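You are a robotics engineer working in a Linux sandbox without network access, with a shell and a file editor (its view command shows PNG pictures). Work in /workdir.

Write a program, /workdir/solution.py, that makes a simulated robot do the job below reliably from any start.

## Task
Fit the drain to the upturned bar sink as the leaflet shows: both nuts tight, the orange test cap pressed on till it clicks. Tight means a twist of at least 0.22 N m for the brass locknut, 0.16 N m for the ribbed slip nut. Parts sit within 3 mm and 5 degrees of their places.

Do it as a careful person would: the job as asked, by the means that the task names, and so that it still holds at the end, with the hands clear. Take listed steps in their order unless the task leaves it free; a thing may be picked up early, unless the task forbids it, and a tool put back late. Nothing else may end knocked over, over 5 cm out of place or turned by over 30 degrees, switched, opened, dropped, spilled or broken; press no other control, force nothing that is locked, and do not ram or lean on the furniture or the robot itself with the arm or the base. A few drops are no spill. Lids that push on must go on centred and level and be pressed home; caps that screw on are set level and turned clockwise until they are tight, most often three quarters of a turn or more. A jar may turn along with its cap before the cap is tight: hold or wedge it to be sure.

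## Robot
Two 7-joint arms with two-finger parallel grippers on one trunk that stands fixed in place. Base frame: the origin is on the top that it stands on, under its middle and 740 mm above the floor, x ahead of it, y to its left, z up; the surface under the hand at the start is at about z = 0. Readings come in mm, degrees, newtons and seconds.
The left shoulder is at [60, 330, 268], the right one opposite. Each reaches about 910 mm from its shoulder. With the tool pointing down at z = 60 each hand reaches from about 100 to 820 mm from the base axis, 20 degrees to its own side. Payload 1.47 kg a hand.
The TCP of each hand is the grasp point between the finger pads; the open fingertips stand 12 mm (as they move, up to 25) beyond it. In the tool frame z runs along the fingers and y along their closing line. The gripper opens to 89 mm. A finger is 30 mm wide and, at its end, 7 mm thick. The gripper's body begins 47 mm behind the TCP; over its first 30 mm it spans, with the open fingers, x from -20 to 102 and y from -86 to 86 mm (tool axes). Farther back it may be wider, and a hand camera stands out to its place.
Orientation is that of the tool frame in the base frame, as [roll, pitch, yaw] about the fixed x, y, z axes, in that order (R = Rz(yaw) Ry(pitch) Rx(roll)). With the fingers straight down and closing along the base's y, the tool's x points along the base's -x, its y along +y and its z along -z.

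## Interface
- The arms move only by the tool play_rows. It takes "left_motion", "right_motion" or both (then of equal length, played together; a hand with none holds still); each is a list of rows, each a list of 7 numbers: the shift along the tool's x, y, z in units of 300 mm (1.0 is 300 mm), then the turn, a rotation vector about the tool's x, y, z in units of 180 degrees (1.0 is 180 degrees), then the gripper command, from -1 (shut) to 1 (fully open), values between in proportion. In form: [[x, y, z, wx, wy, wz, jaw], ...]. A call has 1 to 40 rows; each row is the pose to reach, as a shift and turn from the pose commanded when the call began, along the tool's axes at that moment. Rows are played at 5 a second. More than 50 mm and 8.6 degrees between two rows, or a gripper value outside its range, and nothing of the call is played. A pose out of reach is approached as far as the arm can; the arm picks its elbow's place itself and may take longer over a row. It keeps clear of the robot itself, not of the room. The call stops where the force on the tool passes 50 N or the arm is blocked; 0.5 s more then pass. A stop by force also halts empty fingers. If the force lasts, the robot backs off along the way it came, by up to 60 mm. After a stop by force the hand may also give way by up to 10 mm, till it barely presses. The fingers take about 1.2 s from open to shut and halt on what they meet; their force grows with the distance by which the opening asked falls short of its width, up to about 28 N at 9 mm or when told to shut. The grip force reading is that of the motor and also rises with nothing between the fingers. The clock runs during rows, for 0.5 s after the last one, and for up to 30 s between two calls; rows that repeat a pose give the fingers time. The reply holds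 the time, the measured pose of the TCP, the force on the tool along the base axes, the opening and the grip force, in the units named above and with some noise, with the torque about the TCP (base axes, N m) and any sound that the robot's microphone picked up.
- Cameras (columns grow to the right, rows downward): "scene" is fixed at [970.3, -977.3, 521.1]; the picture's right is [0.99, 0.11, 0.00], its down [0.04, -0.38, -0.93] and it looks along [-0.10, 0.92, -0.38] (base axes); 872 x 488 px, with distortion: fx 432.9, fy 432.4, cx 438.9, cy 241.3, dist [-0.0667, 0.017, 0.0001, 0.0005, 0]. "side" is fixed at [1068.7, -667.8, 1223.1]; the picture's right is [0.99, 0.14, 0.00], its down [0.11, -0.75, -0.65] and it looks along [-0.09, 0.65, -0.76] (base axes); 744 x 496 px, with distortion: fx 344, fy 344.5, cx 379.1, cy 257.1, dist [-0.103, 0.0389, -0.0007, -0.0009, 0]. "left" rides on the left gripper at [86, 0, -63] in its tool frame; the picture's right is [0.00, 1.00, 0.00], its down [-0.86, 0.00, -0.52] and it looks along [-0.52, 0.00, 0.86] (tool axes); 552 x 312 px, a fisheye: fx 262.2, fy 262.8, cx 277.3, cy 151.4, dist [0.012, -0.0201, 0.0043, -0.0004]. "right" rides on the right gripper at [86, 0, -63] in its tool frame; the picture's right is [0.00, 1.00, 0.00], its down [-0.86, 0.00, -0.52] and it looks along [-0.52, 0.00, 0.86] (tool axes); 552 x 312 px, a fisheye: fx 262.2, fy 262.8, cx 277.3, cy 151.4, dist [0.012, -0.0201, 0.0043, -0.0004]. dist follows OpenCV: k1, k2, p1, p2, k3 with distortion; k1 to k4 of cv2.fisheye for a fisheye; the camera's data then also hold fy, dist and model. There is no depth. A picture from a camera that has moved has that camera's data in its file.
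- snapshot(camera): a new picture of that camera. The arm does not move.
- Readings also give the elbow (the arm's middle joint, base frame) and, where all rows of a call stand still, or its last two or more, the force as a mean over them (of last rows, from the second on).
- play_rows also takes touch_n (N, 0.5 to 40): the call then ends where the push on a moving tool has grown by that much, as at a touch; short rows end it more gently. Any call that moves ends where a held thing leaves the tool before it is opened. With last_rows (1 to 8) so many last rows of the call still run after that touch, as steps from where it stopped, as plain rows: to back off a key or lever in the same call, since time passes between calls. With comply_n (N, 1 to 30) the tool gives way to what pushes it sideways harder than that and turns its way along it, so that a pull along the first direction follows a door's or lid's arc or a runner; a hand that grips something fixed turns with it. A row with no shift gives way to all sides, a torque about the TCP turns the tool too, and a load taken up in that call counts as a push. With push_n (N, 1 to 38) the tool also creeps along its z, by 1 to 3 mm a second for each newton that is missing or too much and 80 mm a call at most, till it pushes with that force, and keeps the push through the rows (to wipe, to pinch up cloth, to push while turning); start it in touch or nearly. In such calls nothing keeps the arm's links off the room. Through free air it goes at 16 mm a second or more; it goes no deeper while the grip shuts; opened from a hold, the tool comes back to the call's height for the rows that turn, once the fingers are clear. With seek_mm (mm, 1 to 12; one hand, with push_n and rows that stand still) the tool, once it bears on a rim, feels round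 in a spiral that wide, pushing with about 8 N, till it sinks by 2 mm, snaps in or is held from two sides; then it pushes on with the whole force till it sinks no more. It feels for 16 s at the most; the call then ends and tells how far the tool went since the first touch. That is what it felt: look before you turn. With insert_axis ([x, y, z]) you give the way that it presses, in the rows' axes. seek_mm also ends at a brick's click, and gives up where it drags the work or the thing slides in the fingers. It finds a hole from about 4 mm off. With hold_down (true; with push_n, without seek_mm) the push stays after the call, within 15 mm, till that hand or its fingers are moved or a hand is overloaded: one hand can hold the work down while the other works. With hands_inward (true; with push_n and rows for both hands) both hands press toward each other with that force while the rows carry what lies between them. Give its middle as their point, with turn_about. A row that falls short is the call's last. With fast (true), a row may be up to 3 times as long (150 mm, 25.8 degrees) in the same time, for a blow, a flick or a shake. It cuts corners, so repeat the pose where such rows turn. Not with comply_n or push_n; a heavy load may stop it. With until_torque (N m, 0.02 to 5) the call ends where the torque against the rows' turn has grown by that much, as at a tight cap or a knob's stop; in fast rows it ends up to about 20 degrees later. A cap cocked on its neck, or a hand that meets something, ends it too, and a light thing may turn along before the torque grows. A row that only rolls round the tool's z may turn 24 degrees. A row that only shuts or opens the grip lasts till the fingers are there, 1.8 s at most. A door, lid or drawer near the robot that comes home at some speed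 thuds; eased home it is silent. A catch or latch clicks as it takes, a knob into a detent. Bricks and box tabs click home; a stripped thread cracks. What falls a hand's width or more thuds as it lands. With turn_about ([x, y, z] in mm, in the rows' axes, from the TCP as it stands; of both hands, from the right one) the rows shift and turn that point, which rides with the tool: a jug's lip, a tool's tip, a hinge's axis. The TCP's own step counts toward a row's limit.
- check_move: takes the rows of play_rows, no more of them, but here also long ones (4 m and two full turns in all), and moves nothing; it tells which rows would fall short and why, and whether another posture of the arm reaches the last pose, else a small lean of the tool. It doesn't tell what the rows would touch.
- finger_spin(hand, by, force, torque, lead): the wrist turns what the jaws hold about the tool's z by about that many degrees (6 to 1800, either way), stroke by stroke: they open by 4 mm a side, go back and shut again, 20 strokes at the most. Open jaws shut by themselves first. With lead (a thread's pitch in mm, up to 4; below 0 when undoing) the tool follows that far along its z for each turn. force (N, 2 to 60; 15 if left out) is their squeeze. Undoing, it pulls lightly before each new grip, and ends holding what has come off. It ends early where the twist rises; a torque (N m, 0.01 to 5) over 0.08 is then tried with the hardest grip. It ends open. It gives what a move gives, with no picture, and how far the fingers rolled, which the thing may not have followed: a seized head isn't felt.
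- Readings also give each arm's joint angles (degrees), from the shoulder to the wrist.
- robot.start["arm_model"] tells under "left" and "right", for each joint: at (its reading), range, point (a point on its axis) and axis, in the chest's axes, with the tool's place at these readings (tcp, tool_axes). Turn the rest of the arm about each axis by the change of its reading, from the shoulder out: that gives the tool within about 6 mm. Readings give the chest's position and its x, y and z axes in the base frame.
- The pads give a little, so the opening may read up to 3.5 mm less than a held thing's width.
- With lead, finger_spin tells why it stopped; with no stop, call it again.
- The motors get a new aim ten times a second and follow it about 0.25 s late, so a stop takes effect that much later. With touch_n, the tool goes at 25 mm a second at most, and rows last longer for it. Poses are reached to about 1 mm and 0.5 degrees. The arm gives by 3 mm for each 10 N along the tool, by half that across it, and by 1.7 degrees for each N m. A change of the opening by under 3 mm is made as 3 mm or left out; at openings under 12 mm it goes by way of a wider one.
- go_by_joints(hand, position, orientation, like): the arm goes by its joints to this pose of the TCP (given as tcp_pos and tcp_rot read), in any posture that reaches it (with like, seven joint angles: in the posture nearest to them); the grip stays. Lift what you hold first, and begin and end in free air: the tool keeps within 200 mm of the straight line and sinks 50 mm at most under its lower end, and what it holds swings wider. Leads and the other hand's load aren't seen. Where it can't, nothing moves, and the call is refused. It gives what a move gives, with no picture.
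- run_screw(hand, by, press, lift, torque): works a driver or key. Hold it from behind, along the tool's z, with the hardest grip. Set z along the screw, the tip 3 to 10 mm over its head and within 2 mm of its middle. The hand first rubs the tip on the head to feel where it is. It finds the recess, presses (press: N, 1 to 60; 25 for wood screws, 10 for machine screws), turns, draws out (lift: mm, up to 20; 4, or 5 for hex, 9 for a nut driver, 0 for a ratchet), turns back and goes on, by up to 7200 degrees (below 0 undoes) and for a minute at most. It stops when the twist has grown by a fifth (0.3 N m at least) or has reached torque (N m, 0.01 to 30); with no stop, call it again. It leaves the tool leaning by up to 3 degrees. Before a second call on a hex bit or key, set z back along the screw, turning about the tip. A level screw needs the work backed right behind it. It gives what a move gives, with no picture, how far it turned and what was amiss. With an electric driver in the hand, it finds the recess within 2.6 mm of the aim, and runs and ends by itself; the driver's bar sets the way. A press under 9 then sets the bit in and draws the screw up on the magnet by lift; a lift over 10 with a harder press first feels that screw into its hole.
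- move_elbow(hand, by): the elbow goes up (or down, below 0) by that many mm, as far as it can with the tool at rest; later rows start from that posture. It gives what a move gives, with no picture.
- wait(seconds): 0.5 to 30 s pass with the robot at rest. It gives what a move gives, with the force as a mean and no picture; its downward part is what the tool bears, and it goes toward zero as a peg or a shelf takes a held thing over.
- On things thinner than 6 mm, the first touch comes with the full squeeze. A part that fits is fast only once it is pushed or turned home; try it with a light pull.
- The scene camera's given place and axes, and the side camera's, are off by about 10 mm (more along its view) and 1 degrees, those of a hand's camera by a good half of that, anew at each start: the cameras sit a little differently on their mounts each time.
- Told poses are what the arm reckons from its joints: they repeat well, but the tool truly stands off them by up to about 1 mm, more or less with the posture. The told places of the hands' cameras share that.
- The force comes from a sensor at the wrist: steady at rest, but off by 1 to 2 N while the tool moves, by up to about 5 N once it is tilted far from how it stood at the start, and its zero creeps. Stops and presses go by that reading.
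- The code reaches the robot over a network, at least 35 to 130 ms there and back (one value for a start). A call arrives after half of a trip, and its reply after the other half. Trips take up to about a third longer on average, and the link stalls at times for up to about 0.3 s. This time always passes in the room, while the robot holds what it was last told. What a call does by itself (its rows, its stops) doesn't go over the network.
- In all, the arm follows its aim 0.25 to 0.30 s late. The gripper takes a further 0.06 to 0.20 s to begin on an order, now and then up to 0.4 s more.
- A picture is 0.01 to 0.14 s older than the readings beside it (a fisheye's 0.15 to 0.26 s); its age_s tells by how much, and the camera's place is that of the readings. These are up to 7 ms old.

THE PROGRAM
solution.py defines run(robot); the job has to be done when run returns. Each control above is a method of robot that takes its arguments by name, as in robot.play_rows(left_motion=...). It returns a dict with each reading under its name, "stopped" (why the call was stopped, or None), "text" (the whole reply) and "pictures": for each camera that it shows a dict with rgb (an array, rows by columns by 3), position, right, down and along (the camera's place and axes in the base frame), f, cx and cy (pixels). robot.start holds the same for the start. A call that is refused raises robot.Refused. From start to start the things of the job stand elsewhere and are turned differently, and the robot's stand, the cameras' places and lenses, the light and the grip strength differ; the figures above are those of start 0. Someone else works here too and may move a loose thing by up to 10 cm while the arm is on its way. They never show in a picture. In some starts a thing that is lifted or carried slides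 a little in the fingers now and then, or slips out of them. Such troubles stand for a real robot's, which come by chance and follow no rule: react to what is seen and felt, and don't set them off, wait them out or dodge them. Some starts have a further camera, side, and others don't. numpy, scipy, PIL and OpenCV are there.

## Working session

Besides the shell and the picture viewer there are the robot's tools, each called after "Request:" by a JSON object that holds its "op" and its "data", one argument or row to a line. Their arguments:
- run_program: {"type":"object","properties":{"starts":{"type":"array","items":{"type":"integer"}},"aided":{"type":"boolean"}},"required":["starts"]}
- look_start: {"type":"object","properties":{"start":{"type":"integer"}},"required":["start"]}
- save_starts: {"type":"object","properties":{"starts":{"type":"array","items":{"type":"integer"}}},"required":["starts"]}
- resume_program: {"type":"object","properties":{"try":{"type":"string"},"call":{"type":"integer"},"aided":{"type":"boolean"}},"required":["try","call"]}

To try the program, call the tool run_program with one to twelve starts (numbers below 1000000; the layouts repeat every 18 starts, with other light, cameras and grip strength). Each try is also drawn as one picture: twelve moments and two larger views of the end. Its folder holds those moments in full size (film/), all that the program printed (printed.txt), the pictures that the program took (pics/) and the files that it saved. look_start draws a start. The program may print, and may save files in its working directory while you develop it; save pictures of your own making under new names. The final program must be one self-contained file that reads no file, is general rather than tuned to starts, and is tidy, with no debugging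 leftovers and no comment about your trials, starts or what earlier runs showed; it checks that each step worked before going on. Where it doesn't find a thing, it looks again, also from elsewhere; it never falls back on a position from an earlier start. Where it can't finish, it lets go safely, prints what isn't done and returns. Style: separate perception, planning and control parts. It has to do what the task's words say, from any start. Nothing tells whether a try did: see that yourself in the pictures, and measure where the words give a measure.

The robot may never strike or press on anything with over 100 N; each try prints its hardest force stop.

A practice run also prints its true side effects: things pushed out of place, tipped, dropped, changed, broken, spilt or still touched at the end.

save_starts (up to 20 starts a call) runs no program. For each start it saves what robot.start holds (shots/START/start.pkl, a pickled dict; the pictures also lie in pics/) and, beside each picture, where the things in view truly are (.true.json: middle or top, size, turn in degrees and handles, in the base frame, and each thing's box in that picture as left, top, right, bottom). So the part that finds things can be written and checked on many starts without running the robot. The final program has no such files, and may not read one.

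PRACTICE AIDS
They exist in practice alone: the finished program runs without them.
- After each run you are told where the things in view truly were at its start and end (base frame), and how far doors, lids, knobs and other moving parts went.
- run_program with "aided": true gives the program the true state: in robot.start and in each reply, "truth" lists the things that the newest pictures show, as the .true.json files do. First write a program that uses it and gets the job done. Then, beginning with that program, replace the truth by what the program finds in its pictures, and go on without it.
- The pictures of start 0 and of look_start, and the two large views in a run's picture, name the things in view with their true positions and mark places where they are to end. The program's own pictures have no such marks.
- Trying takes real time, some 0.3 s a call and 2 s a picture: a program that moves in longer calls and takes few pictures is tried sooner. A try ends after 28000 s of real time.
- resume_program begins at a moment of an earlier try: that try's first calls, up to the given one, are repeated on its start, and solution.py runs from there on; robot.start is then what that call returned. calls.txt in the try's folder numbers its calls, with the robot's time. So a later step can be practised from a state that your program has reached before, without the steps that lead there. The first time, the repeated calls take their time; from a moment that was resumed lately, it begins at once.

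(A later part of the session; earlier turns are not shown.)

```bash
cd /workdir; cat src/a_geom.py src/b_parts.py
```

```text
import itertools
from dataclasses import dataclass, field, replace
from functools import cached_property

import cv2
import numpy as np
from scipy import ndimage
from scipy.optimize import least_squares
from scipy.spatial.transform import Rotation

UP = np.array([0.0, 0.0, 1.0])


def vec(*values):
    return np.array(values, float)


def unit(v):
    return v / np.maximum(np.linalg.norm(v, axis=-1, keepdims=True), 1e-12)


def turn(axis, degrees=1.0):
    """Rotation about `axis` by its length times `degrees`."""
    return Rotation.from_rotvec(np.asarray(axis, float) * degrees, degrees=True).as_matrix()


def turn_between(start, end):
    """Rotation vector in degrees, in the base frame, from one orientation to another."""
    return Rotation.from_matrix(end @ np.swapaxes(start, -1, -2)).as_rotvec(degrees=True)


def heading(degrees):
    return vec(np.cos(np.radians(degrees)), np.sin(np.radians(degrees)), 0.0)


def bearing(v):
    return float(np.degrees(np.arctan2(v[1], v[0])))


def wrap(degrees, period=360.0):
    return (degrees + period / 2) % period - period / 2


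def pointing_down(yaw):
    """Tool orientation with the fingers straight down and the camera on the side `yaw`."""
    return np.column_stack([heading(yaw), heading(yaw - 90.0), -UP])


def at_height(point, z):
    return vec(point[0], point[1], z)


def gap_xy(a, b):
    return float(np.hypot(a[0] - b[0], a[1] - b[1]))


def frame_on(axis):
    """Orthonormal frame whose third column is `axis`."""
    side = unit(np.cross(vec(0, 1, 0) if abs(axis[1]) < 0.9 else vec(1, 0, 0), axis))
    return np.column_stack([side, np.cross(axis, side), axis])


class Shape:
    """A solid of revolution. The profile (radius, height) runs anticlockwise; `flats` makes the outside a polygon."""
    CELL = 0.2

    def __init__(self, profile, flats=0):
        self.profile, self.flats = np.array(profile, float), flats
        self.radius = self.profile[:, 0].max()
        self.low, self.high = self.profile[:, 1].min(), self.profile[:, 1].max()
        along = unit(np.roll(self.profile, -1, axis=0) - self.profile)
        self.normals = np.column_stack([along[:, 1], -along[:, 0]])
        self.section = np.zeros((int((self.high - self.low) / self.CELL) + 3, int(self.radius / self.CELL) + 3), np.uint8)
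        cv2.fillPoly(self.section, [np.round((self.profile - (0, self.low)) / self.CELL + (0, 1)).astype(np.int32)], 1)
        self.section = ndimage.binary_erosion(self.section)

    def contains(self, points):
        column = np.hypot(points[..., 0], points[..., 1]) / self.CELL + 0.5
        row = (points[..., 2] - self.low) / self.CELL + 1.5
        rows, columns = self.section.shape
        return self.section[np.clip(row, 0, rows - 1).astype(int), np.minimum(column, columns - 1).astype(int)]

    def hides(self, points, eye):
        """Whether the solid stands between each point and the eye, all in its own frame."""
        ray = unit(eye - points)
        middle = vec(0, 0, (self.low + self.high) / 2)
        reach = np.hypot(self.radius, (self.high - self.low) / 2)
        depths = np.sum((middle - points) * ray, axis=1)[:, None] + np.arange(-reach, reach, 0.9)
        return np.any(self.contains(points[:, None] + ray[:, None] * depths[..., None]) & (depths > 0.6), axis=1)

    def lowest(self, pose):
        return pose.centre[2] + np.min(self.profile[:, 1] * pose.axis[2] - self.profile[:, 0] * np.hypot(*pose.axis[:2]))

    def bounds(self, pose):
        half = vec(self.radius, self.radius, (self.high - self.low) / 2)
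        return Block(pose.place(vec(0, 0, (self.high + self.low) / 2)), half, pose.axes, cylinder=True)

    def ring(self, radius, height, angles):
        """Points round the axis and the level directions that the surface faces there."""
        facing = angles
        if self.flats and radius == self.radius:
            pitch = 2 * np.pi / self.flats
            facing = (np.floor(angles / pitch) + 0.5) * pitch
            radius = radius / np.cos(angles - facing)
        points = np.column_stack([radius * np.cos(angles), radius * np.sin(angles), np.full(len(angles), height)])
        return points, np.column_stack([np.cos(facing), np.sin(facing), np.zeros(len(angles))])

    def edges(self, eye):
        """Edges seen from the eye: points, tangents, and the outward direction where they end the silhouette."""
        found = []
        angles = np.radians(np.arange(3.75, 360, 7.5))
        for i, (radius, height) in enumerate(self.profile):
            if radius > 0:
                points, out = self.ring(radius, height, angles)
                before, after = (out * n[0] + UP * n[1] for n in self.normals[[i - 1, i]])
                seen = [np.sum((eye - points) * n, axis=1) > 0 for n in (before, after)]
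                outward = (before + after) * (seen[0] != seen[1])[:, None]
                found.append([a[seen[0] | seen[1]] for a in (points, np.cross(UP, out), outward)])
            next_radius, next_height = self.profile[(i + 1) % len(self.profile)]
            distance = np.hypot(eye[0], eye[1])
            if not self.flats and radius == next_radius and next_height - height > 4 and distance > 1.2 * radius:
                grazing = np.arctan2(eye[1], eye[0]) + np.arccos(radius / distance) * vec(-1, 1)
                for level in np.arange(height + 1.5, next_height - 1, 2.0):
                    points, out = self.ring(radius, level, grazing)
                    found.append([points, np.tile(UP, (2, 1)), out])
        points, tangents, outward = (np.vstack(column) for column in zip(*found))
        seen = ~self.hides(points, eye)
        return points[seen], tangents[seen], outward[seen]

    def surface(self, eye):
        """Points spread over the outer faces that the eye sees."""
        found = []
        angles = np.radians(np.arange(7.5, 360, 15))
        for a, b, normal in zip(self.profile, np.roll(self.profile, -1, axis=0), self.normals):
            count = int(np.linalg.norm(b - a) / 8) + 1
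            if normal[0] > -0.5 and np.linalg.norm(b - a) > 1.9:
                for t in (np.arange(count) + 0.5) / count:
                    points, out = self.ring(*(a + (b - a) * t), angles)
                    found.append(points[np.sum(unit(eye - points) * (out * normal[0] + UP * normal[1]), axis=1) > 0.3])
        points = np.vstack(found)
        return points[~self.hides(points, eye)]


@dataclass
class Pose:
    """Where a part is: its middle, and its axes as columns (the third points up once it is fitted)."""
    centre: np.ndarray
    axes: np.ndarray = field(default_factory=lambda: np.eye(3))

    @property
    def axis(self):
        return self.axes[:, 2]

    @property
    def tilt(self):
        return float(np.degrees(np.arccos(np.clip(self.axis[2], -1, 1))))

    def place(self, points):
        return points @ self.axes.T + self.centre

    def local(self, points):
        return (points - self.centre) @ self.axes

    def nudged(self, change, axes=np.eye(3)):
        """Shifted by the first three numbers and turned by the last three (degrees), both along the given axes."""
        return Pose(self.centre + axes @ change[:3], turn(axes @ change[3:6]) @ self.axes)

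    def raised(self, height):
        return Pose(self.centre + height * UP, self.axes)

    def drawn_back(self, distance):
        return Pose(self.centre - distance * self.axis, self.axes)

    def within(self, frame):
        return Pose(frame.local(self.centre), frame.axes.T @ self.axes)

    def carried_by(self, frame):
        return Pose(frame.place(self.centre), frame.axes @ self.axes)


class Assembly:
    """Shapes that move as one, each with its pose in the assembly's frame."""

    def __init__(self, members):
        self.members = members

    def edges(self, eye):
        found = []
        for shape, pose in self.members:
            points, tangents, outward = shape.edges(pose.local(eye))
            points = pose.place(points)
            hidden = [other.hides(at.local(points), at.local(eye)) for other, at in self.members if other is not shape]
            seen = ~np.any([np.zeros(len(points)), *hidden], axis=0)
            found.append((points[seen], tangents[seen] @ pose.axes.T, outward[seen] @ pose.axes.T))
        return tuple(np.vstack(column) for column in zip(*found))


class Squashed:
    """A shape pressed into an oval: stretched by the given factors along its own axes."""

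    def __init__(self, shape, factors):
        self.shape, self.factors = shape, factors

    def hides(self, points, eye):
        return self.shape.hides(points / self.factors, eye / self.factors)

    def edges(self, eye):
        return tuple(column * self.factors for column in self.shape.edges(eye / self.factors))

    def surface(self, eye):
        return self.shape.surface(eye / self.factors) * self.factors


@dataclass
class Block:
    """An obstacle: a box, or an upright cylinder in that box, whose faces are pushed out by `radius`."""
    centre: np.ndarray
    half: np.ndarray
    axes: np.ndarray = field(default_factory=lambda: np.eye(3))
    radius: float = 0.0
    cylinder: bool = False

    @staticmethod
    def capsule(a, b, radius):
        a, b = np.asarray(a, float), np.asarray(b, float)
        return Block((a + b) / 2, vec(0, 0, np.linalg.norm(b - a) / 2), frame_on(unit(b - a)), radius)

    def distance(self, points):
        local = np.abs((points - self.centre) @ self.axes)
        if self.cylinder:
            local[..., :2] = np.linalg.norm(local[..., :2], axis=-1, keepdims=True) * vec(1, 0)
        d = local - self.half
        return np.linalg.norm(np.maximum(d, 0.0), axis=-1) + np.minimum(d.max(axis=-1), 0.0) - self.radius

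    def hides(self, points, eye):
        """Whether the line from the eye to each point passes through the block's bounding box."""
        start, rays, half = (eye - self.centre) @ self.axes, (points - eye) @ self.axes + 1e-9, self.half + self.radius
        near, far = (-np.sign(rays) * half - start) / rays, (np.sign(rays) * half - start) / rays
        return np.maximum(near.max(axis=-1), 0.0) < np.minimum(far.min(axis=-1), 1.0)


class Sheet:
    """A flat convex polygon, its corners anticlockwise from above, with points spread along its border."""

    def __init__(self, corners, spacing):
        corners = np.array(corners, float)
        sides = list(zip(corners, np.roll(corners, -1, axis=0)))
        shares = [(np.arange(n) + 0.5) / n for n in (int(np.linalg.norm(b - a) / spacing) + 1 for a, b in sides)]
        self.points = np.vstack([a + (b - a) * t[:, None] for (a, b), t in zip(sides, shares)])
        self.tangents = np.vstack([np.tile(unit(b - a), (len(t), 1)) for (a, b), t in zip(sides, shares)])
        self.outward = np.cross(self.tangents, unit(np.cross(corners[1] - corners[0], corners[2] - corners[1])))

    def edges(self, eye):
        return self.points, self.tangents, self.outward


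def fingertip(opening):
    """How far the fingertips stand beyond the TCP: they swing on 55 mm links."""
    return np.sqrt(55.0 ** 2 - (opening / 2 - 9.0) ** 2) - 30.0


def finger_balls(opening):
    """Centres (tool frame) and radii of spheres that fill the fingers and their links."""
    tip, balls = fingertip(opening), []
    for side, x in itertools.product((-1, 1), (-11, -4, 4, 11)):
        balls += [(x, side * (opening / 2 + r), tip - back, r) for back, r in ((3.5, 3.5), (9, 4), (15, 4.5), (22, 5), (30, 6), (40, 7))]
        balls += [(x / 2, side * (opening / 2 + out), tip - back, 12) for out, back in ((14, 50), (20, 64))]
    balls = np.array(balls)
    return balls[:, :3], balls[:, 3]


def ring_shape(inner, outer, height, flats=0):
    return Shape([(inner, -height / 2), (outer, -height / 2), (outer, height / 2), (inner, height / 2)], flats)


@dataclass(eq=False)
class Part:
    name: str
    shape: Shape
    colour: str
    width: float          # across the fingers
    overlap: tuple        # how far the fingertips reach past the band: wanted, and at least
    release: tuple        # heights of its middle between which it may be let go on the spigot
    rest: float           # height of its middle once it has been let go there
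    seat: float           # height of its middle once it is fitted
    band: float = 0.0     # where the pads hold it, above its middle
    squeeze: float = 0.0  # opening asked of the fingers

    @property
    def held_shape(self):
        return Squashed(self.shape, vec(1.28, self.squeeze / self.width, 1)) if self.squeeze else self.shape


@dataclass
class Thread:
    """How a nut is screwed down."""
    twist: float    # N m that it is tightened to; well over what the job asks, since the reading is noisy
    enough: float   # N m that will do where the fingers slip or the sink turns along before that
    lean: float     # of the tool, to keep the palm off what stands above the nut
    overlap: float  # how far the fingertips reach past the nut's middle
    strokes: tuple  # degrees that one stroke may turn, the best first
    pace: float     # degrees a row
    pitch: float = 2.15


LEAFLET_HALF, LEAFLET_HEIGHT, LEAFLET_BACK, LEAFLET_FRONT = 210.0, 265.0, -53.0, 96.0
LEAFLET = Sheet([(LEAFLET_FRONT, -LEAFLET_HALF, 0), (LEAFLET_FRONT, LEAFLET_HALF, 0),
                 (LEAFLET_BACK, LEAFLET_HALF, LEAFLET_HEIGHT), (LEAFLET_BACK, -LEAFLET_HALF, LEAFLET_HEIGHT)], 14)
BENCH_DEPTH, BENCH_WIDTH = 795.0, 1215.0
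BENCH = Sheet([(0, 0, 0), (-BENCH_DEPTH, 0, 0), (-BENCH_DEPTH, -BENCH_WIDTH, 0), (0, -BENCH_WIDTH, 0)], 30)
SINK_RIM = Sheet([(135, -120, 2), (135, 120, 2), (120, 135, 2), (-120, 135, 2), (-135, 120, 2), (-135, -120, 2),
                  (-120, -135, 2), (120, -135, 2)], 22)
SPIGOT = Shape([(15.15, -43.7), (22.9, -40), (22.9, -24.3), (19.2, -20.3), (19.2, -11.9), (19.65, -11.9), (19.65, 0), (15.15, 0)])
SPIGOT_TOP, BOWL_TOP, BOWL_HALF, RIM_HALF = 140.0, 100.0, 115.0, 135.0
GASKET = Part("rubber gasket", ring_shape(23.6, 29.8, 4), "black", 60, (7.5, 1.5), (139, 153), 102, 102, squeeze=39)
FRICTION_RING = Part("friction ring", ring_shape(23.5, 29.8, 2), "red", 60, (4.0, 0.5), (107, 122), 105, 105)
LOCKNUT = Part("locknut", ring_shape(23.05, 28.5, 10.8, flats=8), "brass", 57, (4.5, 0.0), (117, 124), 120.5, 111.5)
WASHER = Part("tailpiece washer", Shape([
    (10.8, -6.25), (13.7, -6.25), (13.7, -1.2), (19, -1.2), (19, 1.2), (13.7, 1.2), (13.7, 4.6), (12.3, 6.25), (10.8, 6.25)]),
    "white", 38, (3.5, 0.5), (139, 144), 141.25, 141.25)
TAILPIECE = Part("tailpiece", Shape([(14.5, -37.5), (18.9, -37.5), (18.9, -36.5), (15.75, -36.5), (15.75, 37.5), (14.5, 37.5)]),
                 "brass", 32, (14.0, -2.0), (177.5, 182.5), 180, 180, band=20)
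SLIP_NUT = Part("slip nut", Shape([(22.2, -9.1), (23.7, -9.1), (23.7, 8.5), (16.45, 8.5), (16.45, 5.6), (22.2, 5.6)]),
                "white", 50, (5.5, -1.0), (150, 200), 149, 140)
CAP = Part("test cap", Shape([(16.5, -9.7), (19.75, -9.7), (19.75, 8.3), (18, 10.3), (0, 10.3), (0, 7.5), (16.5, 7.5)]),
           "orange", 39, (6.0, -2.0), (210, 217), 213, 212)
PARTS = [GASKET, FRICTION_RING, LOCKNUT, WASHER, TAILPIECE, SLIP_NUT, CAP]
THREADS = {LOCKNUT: Thread(0.42, 0.3, 0, 3.0, (270, 180, 90), 18), SLIP_NUT: Thread(0.34, 0.25, -38, 8.0, (120, 90, 60), 6)}
RINGS, RAIL_TOP, BOARD_TOP = PARTS[:3], 21.0, 9.0
LEVELS = (0.0, BOARD_TOP, RAIL_TOP, BOWL_TOP)
BOARD_HALF, PEGS, PEG_HALF = vec(85, 95, BOARD_TOP), (vec(-40, -48, 0), vec(40, 48, 0)), vec(15, 15, 29)
BOARD = Sheet([BOARD_HALF * (x, y, 1) for x, y in ((1, -1), (1, 1), (-1, 1), (-1, -1))], 10)
```

```bash
cd /workdir; cat src/c_view.py src/c_workplace.py
```

```text
class View:
    """A picture from a hand: its fisheye lens, the camera's place, and the fingers and arms that hide things in it."""

    def __init__(self, picture, tool, opening, screens=()):
        self.image = picture["rgb"].astype(np.float32)
        self.focal = vec(picture["f"], picture.get("fy", picture["f"]))
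        self.middle = vec(picture["cx"], picture["cy"])
        self.dist = [*picture["dist"][::-1], 1.0]
        axes = np.column_stack([picture["right"], picture["down"], picture["along"]])
        self.told = self.frame = Pose(np.array(picture["position"], float), Rotation.from_matrix(axes).as_matrix())
        self.tool, self.opening, self.screens = tool, opening, list(screens)
        smooth = cv2.GaussianBlur(self.image, (0, 0), 0.6)
        self.slope = [cv2.Scharr(smooth, cv2.CV_32F, *order, scale=1 / 32) for order in ((1, 0), (0, 1))]
        self.light = cv2.GaussianBlur(self.image.mean(axis=2), (0, 0), 3)

    def remount(self, mount):
        """Correct the told place of the camera by a shift and a turn in its own axes."""
        self.frame = Pose(np.zeros(3)).nudged(mount).carried_by(self.told)
        return self

    def project(self, points):
        local = self.frame.local(points)
        off = np.hypot(local[..., 0], local[..., 1]) + 1e-9
        angle = np.minimum(np.arctan2(off, local[..., 2]), 1.5)
        return local[..., :2] * (angle * np.polyval(self.dist, angle ** 2) / off)[..., None] * self.focal + self.middle

    def ground(self, pixels, height):
        """Where the rays through the pixels meet a level plane; far away for rays that do not."""
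        flat = (pixels - self.middle) / self.focal
        angles = np.linspace(0, 1.4, 100)
        angle = np.interp(np.linalg.norm(flat, axis=-1, keepdims=True), angles * np.polyval(self.dist, angles ** 2), angles)
        rays = np.concatenate([unit(flat) * np.sin(angle), np.cos(angle)], axis=-1) @ self.frame.axes.T
        return self.frame.centre + rays * (self.frame.centre[2] - height) / np.maximum(-rays[..., 2:], 0.02)

    def shows(self, points):
        """Whether each point lies in the picture and is not behind a finger or a screen."""
        pixels = self.project(points)
        inside = np.all((pixels > 2) & (pixels < vec(*self.image.shape[1::-1]) - 3), axis=-1)
        inside &= np.linalg.norm(pixels - self.middle, axis=-1) < self.image.shape[1] * 0.5 - 6
        centres, radii = finger_balls(self.opening)
        centres, rays = self.tool.place(centres) - self.frame.centre, points - self.frame.centre
        lengths = np.linalg.norm(rays, axis=-1, keepdims=True)
        ahead = rays / lengths @ centres.T
        along = np.minimum(ahead, lengths)
        inside &= np.all(np.sum(centres ** 2, axis=1) + along * (along - 2 * ahead) > (radii + 1.0) ** 2, axis=-1)
        for screen in self.screens:
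            inside &= ~screen.hides(points, self.frame.centre)
        return inside

    def coarse_pixels(self):
        rows, columns = self.image.shape[:2]
        return np.stack(np.meshgrid(np.arange(1.5, columns, 4), np.arange(1.5, rows, 4)), axis=-1)

    def full_size(self, mask):
        return cv2.resize(mask.astype(np.uint8), self.image.shape[1::-1], interpolation=cv2.INTER_NEAREST) > 0

    @cached_property
    def open_pixels(self):
        """Mask of the pixels that show the room rather than the robot."""
        return self.full_size(ndimage.binary_erosion(self.shows(self.ground(self.coarse_pixels(), 0.0))))

    @cached_property
    def tones(self):
        """For each pixel, in logarithms: redness, yellowness and brightness."""
        red, green, blue = np.moveaxis(np.log(cv2.GaussianBlur(self.image, (0, 0), 0.5) + 8.0), 2, 0)
        return np.dstack([red - green, green - blue, green])

    def edge_strength(self, pixels, normals):
        """Contrast across the given directions; `pixels` has a row of samples for each direction."""
        across = sum(sample(s, pixels) * normals[:, None, i, None] for i, s in enumerate(self.slope))
        return np.linalg.norm(across, axis=-1)


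def sample(image, pixels):
    pixels = np.atleast_2d(pixels).astype(np.float32)
    values = cv2.remap(image, pixels.reshape(len(pixels), -1, 2), None, cv2.INTER_LINEAR, borderMode=cv2.BORDER_REPLICATE)
    return values.reshape(pixels.shape[:-1] + image.shape[2:])


class Outline:
    """The edges of a shape as they should appear in a view."""

    def __init__(self, shape, pose, view, others=()):
        points, tangents, outward = shape.edges(pose.local(view.frame.centre))
        seen = unobstructed(pose.place(points), view, others)
        self.view, self.points = view, points[seen]
        self.pixels = view.project(pose.place(self.points))
        along = unit(view.project(pose.place(self.points + 0.1 * tangents[seen])) - self.pixels)
        self.normals = np.column_stack([along[:, 1], -along[:, 0]])
        self.outer = np.linalg.norm(outward[seen], axis=1) > 0
        out = view.project(pose.place(self.points + 0.1 * outward[seen])) - self.pixels
        self.normals[np.sum(out * self.normals, axis=1) < 0] *= -1

    def nearest_edges(self, reach):
        """Offset (pixels) along each normal to the best edge within reach, and a weight for it."""
        steps = np.arange(-reach - 0.5, reach + 0.6, 0.5)
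        strength = self.view.edge_strength(self.pixels[:, None] + self.normals[:, None] * steps[:, None], self.normals)
        left, middle, right = strength[:, :-2], strength[:, 1:-1], strength[:, 2:]
        peaks = middle * (middle >= left) * (middle > right)
        best = np.argmax(np.sqrt(peaks) * np.exp(-(steps[1:-1] / reach) ** 2), axis=1)
        a, b, c, height = (v[np.arange(len(best)), best] for v in (left, middle, right, peaks))
        offsets = steps[1:-1][best] + 0.25 * np.clip((c - a) / np.maximum(2 * b - a - c, 1e-3), -1, 1)
        return offsets, self.saturate(height[:, None], self.pixels[:, None])[:, 0]

    def saturate(self, strength, pixels):
        contrast = (strength / (sample(self.view.light, pixels) + 25.0)) ** 2
        return contrast / (contrast + 0.05 ** 2)

    def support(self, shifts):
        """Mean edge evidence (0 to 1) for the outline moved by each shift in the picture."""
        pixels = self.pixels[:, None] + shifts
        return self.saturate(self.view.edge_strength(pixels, self.normals), pixels).mean(axis=0)

    def agreement(self):
        """Share of the outline that lies on edges of the picture."""
        offsets, weights = self.nearest_edges(2.0)
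        return float(np.mean(weights * np.exp(-(offsets / 0.9) ** 2)))


def unobstructed(points, view, others):
    seen = view.shows(points)
    for shape, pose in others:
        seen &= ~shape.hides(pose.local(points), pose.local(view.frame.centre))
    return seen


MOUNT_SLACK = vec(5, 5, 5, 0.5, 0.5, 0.5)


def fit(shape, pose, views, slack, others=(), axes=np.eye(3), mount=None, reaches=(4, 3, 2, 1.5, 1.5)):
    """The pose that lays the shape's edges on those of the views.

    `slack` is how far each of the six coordinates may stray (mm, degrees, along `axes`). With `mount`,
    the camera's mount is fitted too, and corrected in place.
    """
    slack = np.array([*slack, *(() if mount is None else MOUNT_SLACK)], float)
    state = np.array([*np.zeros(6), *(() if mount is None else mount)])

    def misses(values):
        moved = pose.nudged(values, axes)
        for view in views if mount is not None else ():
            view.remount(values[6:])
        return np.concatenate([np.sum((o.view.project(moved.place(o.points)) - o.pixels) * o.normals, axis=1) for o in outlines])

    for reach in reaches:
        outlines = [o for o in (Outline(shape, pose.nudged(state, axes), view, others) for view in views) if len(o.points) > 8]
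        if not outlines:
            break
        offsets, weights = (np.concatenate(column) for column in zip(*(o.nearest_edges(reach) for o in outlines)))
        jacobian = np.column_stack([misses(state + 0.05 * step) / 0.05 for step in np.eye(len(state))])
        change = np.zeros(len(state))
        for scale in (reach, reach / 2, reach / 3, reach / 4):
            trust = weights / (1 + ((jacobian @ change - offsets) / scale) ** 2) ** 2
            normal = jacobian.T * trust @ jacobian + np.diag(slack ** -2)
            change = np.linalg.solve(normal, jacobian.T @ (trust * offsets) - state / slack ** 2)
        state = state + change
        misses(state)
    if mount is not None:
        mount[:] = state[6:]
    return pose.nudged(state, axes)


def slide_onto(shape, pose, view, reach, others=()):
    """The pose, moved level by up to `reach` mm, at which the outline finds most edges."""
    outline = Outline(shape, pose, view, others)
    if len(outline.points) < 12:
        return pose
    step = np.linalg.norm(pose.centre - view.frame.centre) / view.focal[0]
    grid = np.arange(-reach, reach + step, step)
    moves = np.array([(x, y, 0) for x in grid for y in grid if np.hypot(x, y) <= reach])
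    support = outline.support(view.project(pose.centre + moves) - view.project(pose.centre))
    return Pose(pose.centre + moves[np.argmax(support)], pose.axes)


def wood_tone(view):
    """The tones of the bench top: the commonest among the yellower pixels before the robot."""
    pixels = view.coarse_pixels()
    ground = view.ground(pixels, 0.0)
    near = (np.linalg.norm(ground - vec(420, 0, 0), axis=-1) < 600) & view.shows(ground)
    tones = sample(view.tones, pixels)[near]
    tone = np.median(tones[tones[:, 1] > np.percentile(tones[:, 1], 65)], axis=0)
    for _ in range(4):
        tone = np.median(tones[np.linalg.norm((tones - tone)[:, :2], axis=1) < 0.1], axis=0)
    return tone


def ramp(values, zero, one):
    return np.clip((values - zero) / (one - zero), 0.0, 1.0)


def wood_map(view):
    """For each pixel: how much it looks like the bench top (0 to 1), and whether it counts at all."""
    return np.dstack([ramp(view.tones[..., 1] - wood_tone(view)[1], -0.11, 0.0), view.open_pixels]).astype(np.float32)


def search_border(sheet, views, middle, spread, yaws, wooden):
    """The level pose at which the sheet's border parts wood from other things best, and how well (0 to 1)."""
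    maps, best = [wood_map(view) for view in views], (-np.inf, middle, 0.0)
    for step, stride in ((20.0, 3), (5.0, 1)):
        grid = best[1] + np.array([(x, y, 0) for x in np.arange(-spread, spread + 1, step) for y in np.arange(-spread, spread + 1, step)])
        pairs = sheet.points[::stride] + vec(-1, 1)[:, None, None] * (0.7 * step + 4) * sheet.outward[::stride]
        best = (-np.inf,)
        for yaw in yaws:
            contrast, count = np.zeros(len(grid)), np.full(len(grid), 0.4 * pairs.shape[1])
            for view, likeness in zip(views, maps):
                values = sample(likeness, view.project(grid[:, None, None] + pairs @ turn(UP, yaw).T))
                counts = values[..., 1].min(axis=1)
                contrast += np.sum((values[:, 0, :, 0] - values[:, 1, :, 0]) * counts, axis=1)
                count += counts.sum(axis=1)
            scores = (1 if wooden else -1) * contrast / count
            best = max(best, (scores.max(), grid[np.argmax(scores)], yaw), key=lambda found: found[0])
        spread, yaws = 30.0, best[2] + (yaws[1] - yaws[0]) * np.arange(-1, 1.1, 0.25)
    return Pose(best[1], turn(UP, best[2])), best[0]


LEVEL_SLACK = (10, 10, 0.01, 0.01, 0.01, 2)


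def find_leaflet(views):
    pose, score = search_border(LEAFLET, views, vec(280, 100, 0), 320, np.arange(-70, 71, 6.0), wooden=False)
    return fit(LEAFLET, pose, views, LEVEL_SLACK), score


def find_bench(views, leaflet):
    """The bench's front left corner; the leaflet stands on it and faces about the same way."""
    middle, yaw = leaflet.place(vec(520, 620, 0)), bearing(leaflet.axes[:, 0])
    pose, score = search_border(BENCH, views, middle, 260, yaw + np.arange(-16, 17, 2.0), wooden=True)
    return fit(BENCH, pose, views, LEVEL_SLACK), score


def find_sink(views, middle):
    pose, score = search_border(SINK_RIM, views, at_height(middle, 0), 260, np.arange(0, 90, 7.5), wooden=False)
    return fit(SINK_RIM, pose, views, LEVEL_SLACK).raised(SPIGOT_TOP), score


def find_board(views, middle, cell_size=2.5, reach=330):
    """The board with the two pegs, by the faint lines that its four sides draw on the wood; and how well (0 to 1)."""
    steps = np.arange(-reach, reach, cell_size)
    grid = np.dstack([*np.meshgrid(middle[0] + steps, middle[1] + steps), np.full((len(steps),) * 2, BOARD_TOP)])
    slopes, seen = [], []
    for view in views:
        light = cv2.GaussianBlur(sample(view.tones, view.project(grid))[..., 2], (0, 0), 0.8)
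        slopes.append(np.dstack(np.gradient(light)[::-1]))
        seen.append(sample(view.open_pixels.astype(np.float32), view.project(grid)) > 0.5)
    best = (-1.0,)
    for yaw in range(0, 180, 3):
        axes, score = turn(UP, yaw), 1.0
        for across in (0, 1):
            contrast = np.square(np.array(slopes) @ axes[:2, across])
            lines = np.sum(seen * contrast / (contrast + 0.02 ** 2), axis=0) / np.maximum(np.sum(seen, axis=0), 1)
            for side in (-1, 1):
                kernel = np.zeros((111, 111), np.float32)
                points = BOARD.points[BOARD.outward[:, across] * side > 0.5] @ axes.T / cell_size + 55.5
                kernel[points[:, 1].astype(int), points[:, 0].astype(int)] = 1 / len(points)
                score = score * np.maximum(cv2.filter2D(lines, -1, kernel, borderType=cv2.BORDER_CONSTANT), 0.0) ** 0.25
        where = np.unravel_index(np.argmax(score), score.shape)
        best = max(best, (score[where], Pose(at_height(grid[where], 0), axes)), key=lambda found: found[0])
    return fit(BOARD, best[1], views, LEVEL_SLACK, reaches=(2, 1.5)), best[0]


def calibrate(views, sink):
    """The correction of a hand camera's mount, and the sink's place, from views of the bare spigot."""
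    alone = [fit(SPIGOT, slide_onto(SPIGOT, sink, view, 22), [view], (5, 5, 3, 0.01, 0.01, 0.01)) for view in views]
    pixels = [view.project(pose.centre) for view, pose in zip(views, alone)]

    def misses(values):
        centre = at_height(values[6:], SPIGOT_TOP)
        seen = [view.remount(values[:6]).project(centre) - pixel for view, pixel in zip(views, pixels)]
        return np.concatenate([*seen, 0.3 * values[:6] / MOUNT_SLACK])

    values = least_squares(misses, np.concatenate([np.zeros(6), sink.centre[:2]]), loss="soft_l1").x
    misses(values)
    mount, sink = values[:6], Pose(at_height(values[6:], SPIGOT_TOP), sink.axes)
    return mount, fit(SPIGOT, sink, views, (5, 5, 0.01, 0.01, 0.01, 0.01), mount=mount)
```

```bash
cd /workdir; cat src/c_x_find.py src/c_y_close.py
```

```text
COLOURS = {
    "black": lambda red, yellow, light: ramp(light, -0.35, -0.75) * ramp(np.maximum(red, yellow), 0.18, 0.06),
    "red": lambda red, yellow, light: ramp(red - yellow, 0.08, 0.22) * ramp(yellow, 0.22, 0.08) * ramp(red, 0.05, 0.15),
    "orange": lambda red, yellow, light: ramp(red, 0.15, 0.28) * ramp(yellow, -0.06, 0.06) * ramp(red - 0.6 * yellow, -0.02, 0.08),
    "brass": lambda red, yellow, light: ramp(yellow - red, 0.08, 0.2) * ramp(yellow, 0.02, 0.1),
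    "white": lambda red, yellow, light: ramp(red + yellow, -0.07, -0.18) * ramp(light, -1.1, -0.6)}


@dataclass
class Sighting:
    pose: Pose
    score: float  # colour contrast plus agreement of the edges, each 0 to 1


def colour_map(view, colour, wood):
    return COLOURS[colour](*np.moveaxis(view.tones - wood, 2, 0)).astype(np.float32)


def local_wood(view, tone, bench_mask):
    """For each pixel, the tones of the bare wood around it."""
    change = view.tones - tone
    weight = bench_mask * np.exp(-np.sum((change / vec(0.12, 0.1, 0.6)) ** 2, axis=2, dtype=np.float32))
    total = cv2.blur(np.dstack([change * weight[..., None], weight]).astype(np.float32), (71, 71))
    return tone + total[..., :3] / (total[..., 3:] + 0.03)


def evidence(shape, pose, view, colours, shifts, others=()):
    """For each shift in the picture: the colour contrast of the shape with its surroundings, and its outline."""
    outline = Outline(shape, pose, view, others)
    surface = pose.place(shape.surface(pose.local(view.frame.centre)))
    seen = unobstructed(surface, view, others)
    if np.sum(seen) < max(6, 0.3 * len(seen)) or np.sum(outline.outer) < 10:
        return np.zeros(len(shifts)), None
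    margin = 1.5 + 1.5 * view.focal[0] / np.linalg.norm(pose.centre - view.frame.centre)
    beyond = (outline.pixels + margin * outline.normals)[outline.outer]
    inside, outside = (sample(colours, pixels[:, None] + shifts).mean(axis=0) for pixels in (view.project(surface[seen]), beyond))
    return inside - outside, outline


def judge(shape, pose, view, colours, others=()):
    contrast, outline = evidence(shape, pose, view, colours, np.zeros((1, 2)), others)
    return Sighting(pose, contrast[0] + outline.agreement() if outline else 0.0)


def best_move(shape, pose, view, colours, moves, others=()):
    """The best of the poses that the moves lead to."""
    shifts = view.project(pose.centre + moves) - view.project(pose.centre)
    contrast, outline = evidence(shape, pose, view, colours, shifts, others)
    scores = contrast + outline.support(shifts) if outline else contrast
    return Sighting(Pose(pose.centre + moves[np.argmax(scores)], pose.axes), scores.max())


def disc(radius, step):
    grid = step * np.arange(-int(radius / step), int(radius / step) + 1)
    return np.array([(x, y, 0) for x in grid for y in grid if np.hypot(x, y) <= radius])


def resting_axes(part, any_way):
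    """Ways in which a part may lie; with `any_way`, also those that only a fall would leave it in."""
    tilts = [(0, 1)] + ([(92, 24)] if part is TAILPIECE else [] if part in RINGS else [(20, 6)])
    if any_way:
        tilts += [(20, 6)] if part in RINGS else [(180, 1)] if part is TAILPIECE else [(180, 1), (90, 12)]
    spins = (0, 15, 30) if part.shape.flats else (0,)
    return [turn(heading(360 * i / count), tilt) @ turn(UP, spin) for tilt, count in tilts for i in range(count) for spin in spins]


def colour_spots(part, view, colours, count):
    """Pixels at the middles of the patches that have the part's colour and about its size."""
    size = part.shape.radius * view.focal[0] / view.frame.centre[2]
    blurred = cv2.GaussianBlur(colours, (0, 0), 0.7 * size)
    rows, columns = np.nonzero((blurred == ndimage.maximum_filter(blurred, int(2 * size) + 1)) & (blurred > 0.04))
    return np.column_stack([columns, rows])[np.argsort(-blurred[rows, columns])[:count]].astype(float)


def sight_at(part, view, colours, pixel, levels, any_way=False):
    """The part's likeliest pose near a pixel, resting on one of the levels."""
    shape, found = part.shape, []
    for level, axes in itertools.product(levels, resting_axes(part, any_way)):
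        centre = view.ground(pixel, level - shape.lowest(Pose(np.zeros(3), axes)))
        step = max(np.linalg.norm(centre - view.frame.centre) / view.focal[0], 1.5)
        found.append(best_move(shape, Pose(centre, axes), view, colours, disc(shape.radius + 4, step)))
    found = sorted(found, key=lambda sighting: -sighting.score)[:4]
    tilt = 2 if part in RINGS and not any_way else 8
    fitted = [fit(shape, s.pose, [view], (6, 6, 3, tilt, tilt, 10), reaches=(3, 2, 2, 1.5)) for s in found]
    return max((judge(shape, pose, view, colours) for pose in fitted), key=lambda sighting: sighting.score)


def sight_loose(part, view, cell, tone, any_way=False):
    """Sightings of a part that lies on the bench, the best first."""
    ground = view.ground(view.coarse_pixels(), 10.0)
    local = cell.bench.local(ground)
    bare = np.all((local[..., :2] < 0) & (local[..., :2] > -vec(BENCH_DEPTH, BENCH_WIDTH)), axis=-1)
    for block in cell.screens():
        bare &= ~block.hides(ground, view.frame.centre)
    bare = view.full_size(bare) & view.open_pixels
    colours = colour_map(view, part.colour, local_wood(view, tone, bare)) * bare
    levels = ((RAIL_TOP, 4.0) if any_way else (RAIL_TOP,)) if part in RINGS else (4.0,)
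    found = [sight_at(part, view, colours, pixel, levels, any_way) for pixel in colour_spots(part, view, colours, 4)]
    return sorted(found, key=lambda sighting: -sighting.score)


def rail_bearing(view, ring):
    """The way the rails run under a ring: that of the stripes seen through its hole."""
    points = ring.centre + disc(19.0, 0.7)
    points = points[view.shows(points)]
    light = sample(view.tones, view.project(points))[:, 2]

    def striping(angle):
        bins = np.round((points - ring.centre) @ heading(angle + 90) + 20).astype(int)
        return np.sum(np.bincount(bins, light - light.mean()) ** 2 / np.maximum(np.bincount(bins), 1))

    return max(range(180), key=striping)


def likeness(shape, pose, view, colours, others=()):
    """A sighting scored by how much of the shape shows its colour, plus the agreement of its edges."""
    surface = pose.place(shape.surface(pose.local(view.frame.centre)))
    surface = surface[unobstructed(surface, view, others)]
    outline = Outline(shape, pose, view, others)
    if len(surface) < 3 or len(outline.points) < 9:
        return Sighting(pose, 0.0)
    return Sighting(pose, float(sample(colours, view.project(surface)).mean()) + outline.agreement())


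def best_fit(shape, colour, view, starts, slack, axes=np.eye(3), others=(), loyalty=0.05):
    """The best fit from several starting poses; the first of them wins by `loyalty` in a close call."""
    colours = colour_map(view, colour, wood_tone(view))
    rough = [likeness(shape, fit(shape, pose, [view], slack, others, axes, reaches=(5, 3)), view, colours, others) for pose in starts[1:]]
    starts = starts[:1] + [sighting.pose for sighting in sorted(rough, key=lambda sighting: -sighting.score)[:3]]
    found = [likeness(shape, fit(shape, pose, [view], slack, others, axes), view, colours, others) for pose in starts]
    best = max(found, key=lambda sighting: sighting.score)
    return found[0] if found[0].score > best.score - loyalty else best


def sight_held(part, view, held):
    """The part between the fingers, in the tool frame. It may have slid along the pads or swung between them."""
    pose, axes = held.carried_by(view.tool), view.tool.axes
    slides = [(0, 0, 0), *((x, z, 0) for x in (-6, -3, 0, 3, 6) for z in (-3, 0, 3, 7) if x or z), *((0, 0, a) for a in (-20, -10, 10, 20))]
    starts = [pose.nudged(vec(x, 0, z, 0, angle, 0), axes) for x, z, angle in slides]
    found = best_fit(part.held_shape, part.colour, view, starts, (2, 0.2, 0.2 if part.squeeze else 1, 0.3, 3, 0.3), axes)
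    return Sighting(found.pose.within(view.tool), found.score)


def sight_stack(view, cell, others=()):
    """The sink's place from the spigot and all that is on it, and how well the picture bears it out."""
    stack = Assembly([(shape, pose.within(cell.sink)) for shape, pose in cell.stack()])
    starts = [cell.sink, slide_onto(stack, cell.sink, view, 12, others)]
    poses = [fit(stack, pose, [view], (3, 3, 0.01, 0.01, 0.01, 0.01), others, reaches=(3, 2, 1.5)) for pose in starts]
    outlines = [Outline(stack, pose, view, others) for pose in poses]
    found = [Sighting(pose, outline.agreement() if len(outline.points) > 30 else 0.0) for pose, outline in zip(poses, outlines)]
    return found[0] if found[0].score > found[1].score - 0.03 else found[1]


def sight_on_stack(part, view, cell, expected, rises):
    """The part on the spigot: where it is expected, or hung up higher by one of the rises."""
    others = [(shape, pose) for shape, pose in cell.stack() if shape is not part.shape]
    starts = [expected] + [expected.raised(rise) for rise in rises]
    starts += [expected.nudged(vec(0, 0, rises[0], *(12 * heading(angle)))) for angle in range(0, 360, 60)]
    return best_fit(part.shape, part.colour, view, starts, (0.15, 0.15, 2, 1.5, 1.5, 5), others=others)


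def refine(part, pose, views):
    """The pose of a resting part from close views: nearly level counts as level, and it stands on one of the levels."""
    shape = part.shape
    pose = fit(shape, pose, views, (5, 5, 3, 5, 5, 10))
    tilt_slack = 0.05 if pose.tilt < 5 else 3.0
    if pose.tilt < 5:
        pose = Pose(pose.centre, turn(UP, bearing(pose.axes[:, 0])))
    drop = min((shape.lowest(pose) - level for level in LEVELS), key=abs)
    if abs(drop) < 4.4:
        ray = pose.centre - views[-1].frame.centre
        pose = Pose(pose.centre - drop * ray / ray[2], pose.axes)
    return fit(shape, pose, views, (3, 3, 0.1 if abs(drop) < 4.4 else 2, tilt_slack, tilt_slack, 5), reaches=(2.5, 2, 1.5))


def sight_again(part, view, expected):
    """A loose part in a close view, looked for near where it is expected."""
    colours = colour_map(view, part.colour, wood_tone(view))
    step = np.linalg.norm(expected.centre - view.frame.centre) / view.focal[0] * 1.5
    shifted = best_move(part.shape, expected, view, colours, disc(24, step)).pose
    levels = [level for level in LEVELS if abs(level - part.shape.lowest(expected)) < 14]
    any_way = expected.tilt > 40 and part is not TAILPIECE
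    fresh = [sight_at(part, view, colours, view.project(shifted.centre), levels, any_way).pose] if levels else []
    found = [judge(part.shape, refine(part, pose, [view]), view, colours) for pose in (expected, shifted, *fresh)]
    return max(found, key=lambda sighting: sighting.score)
```

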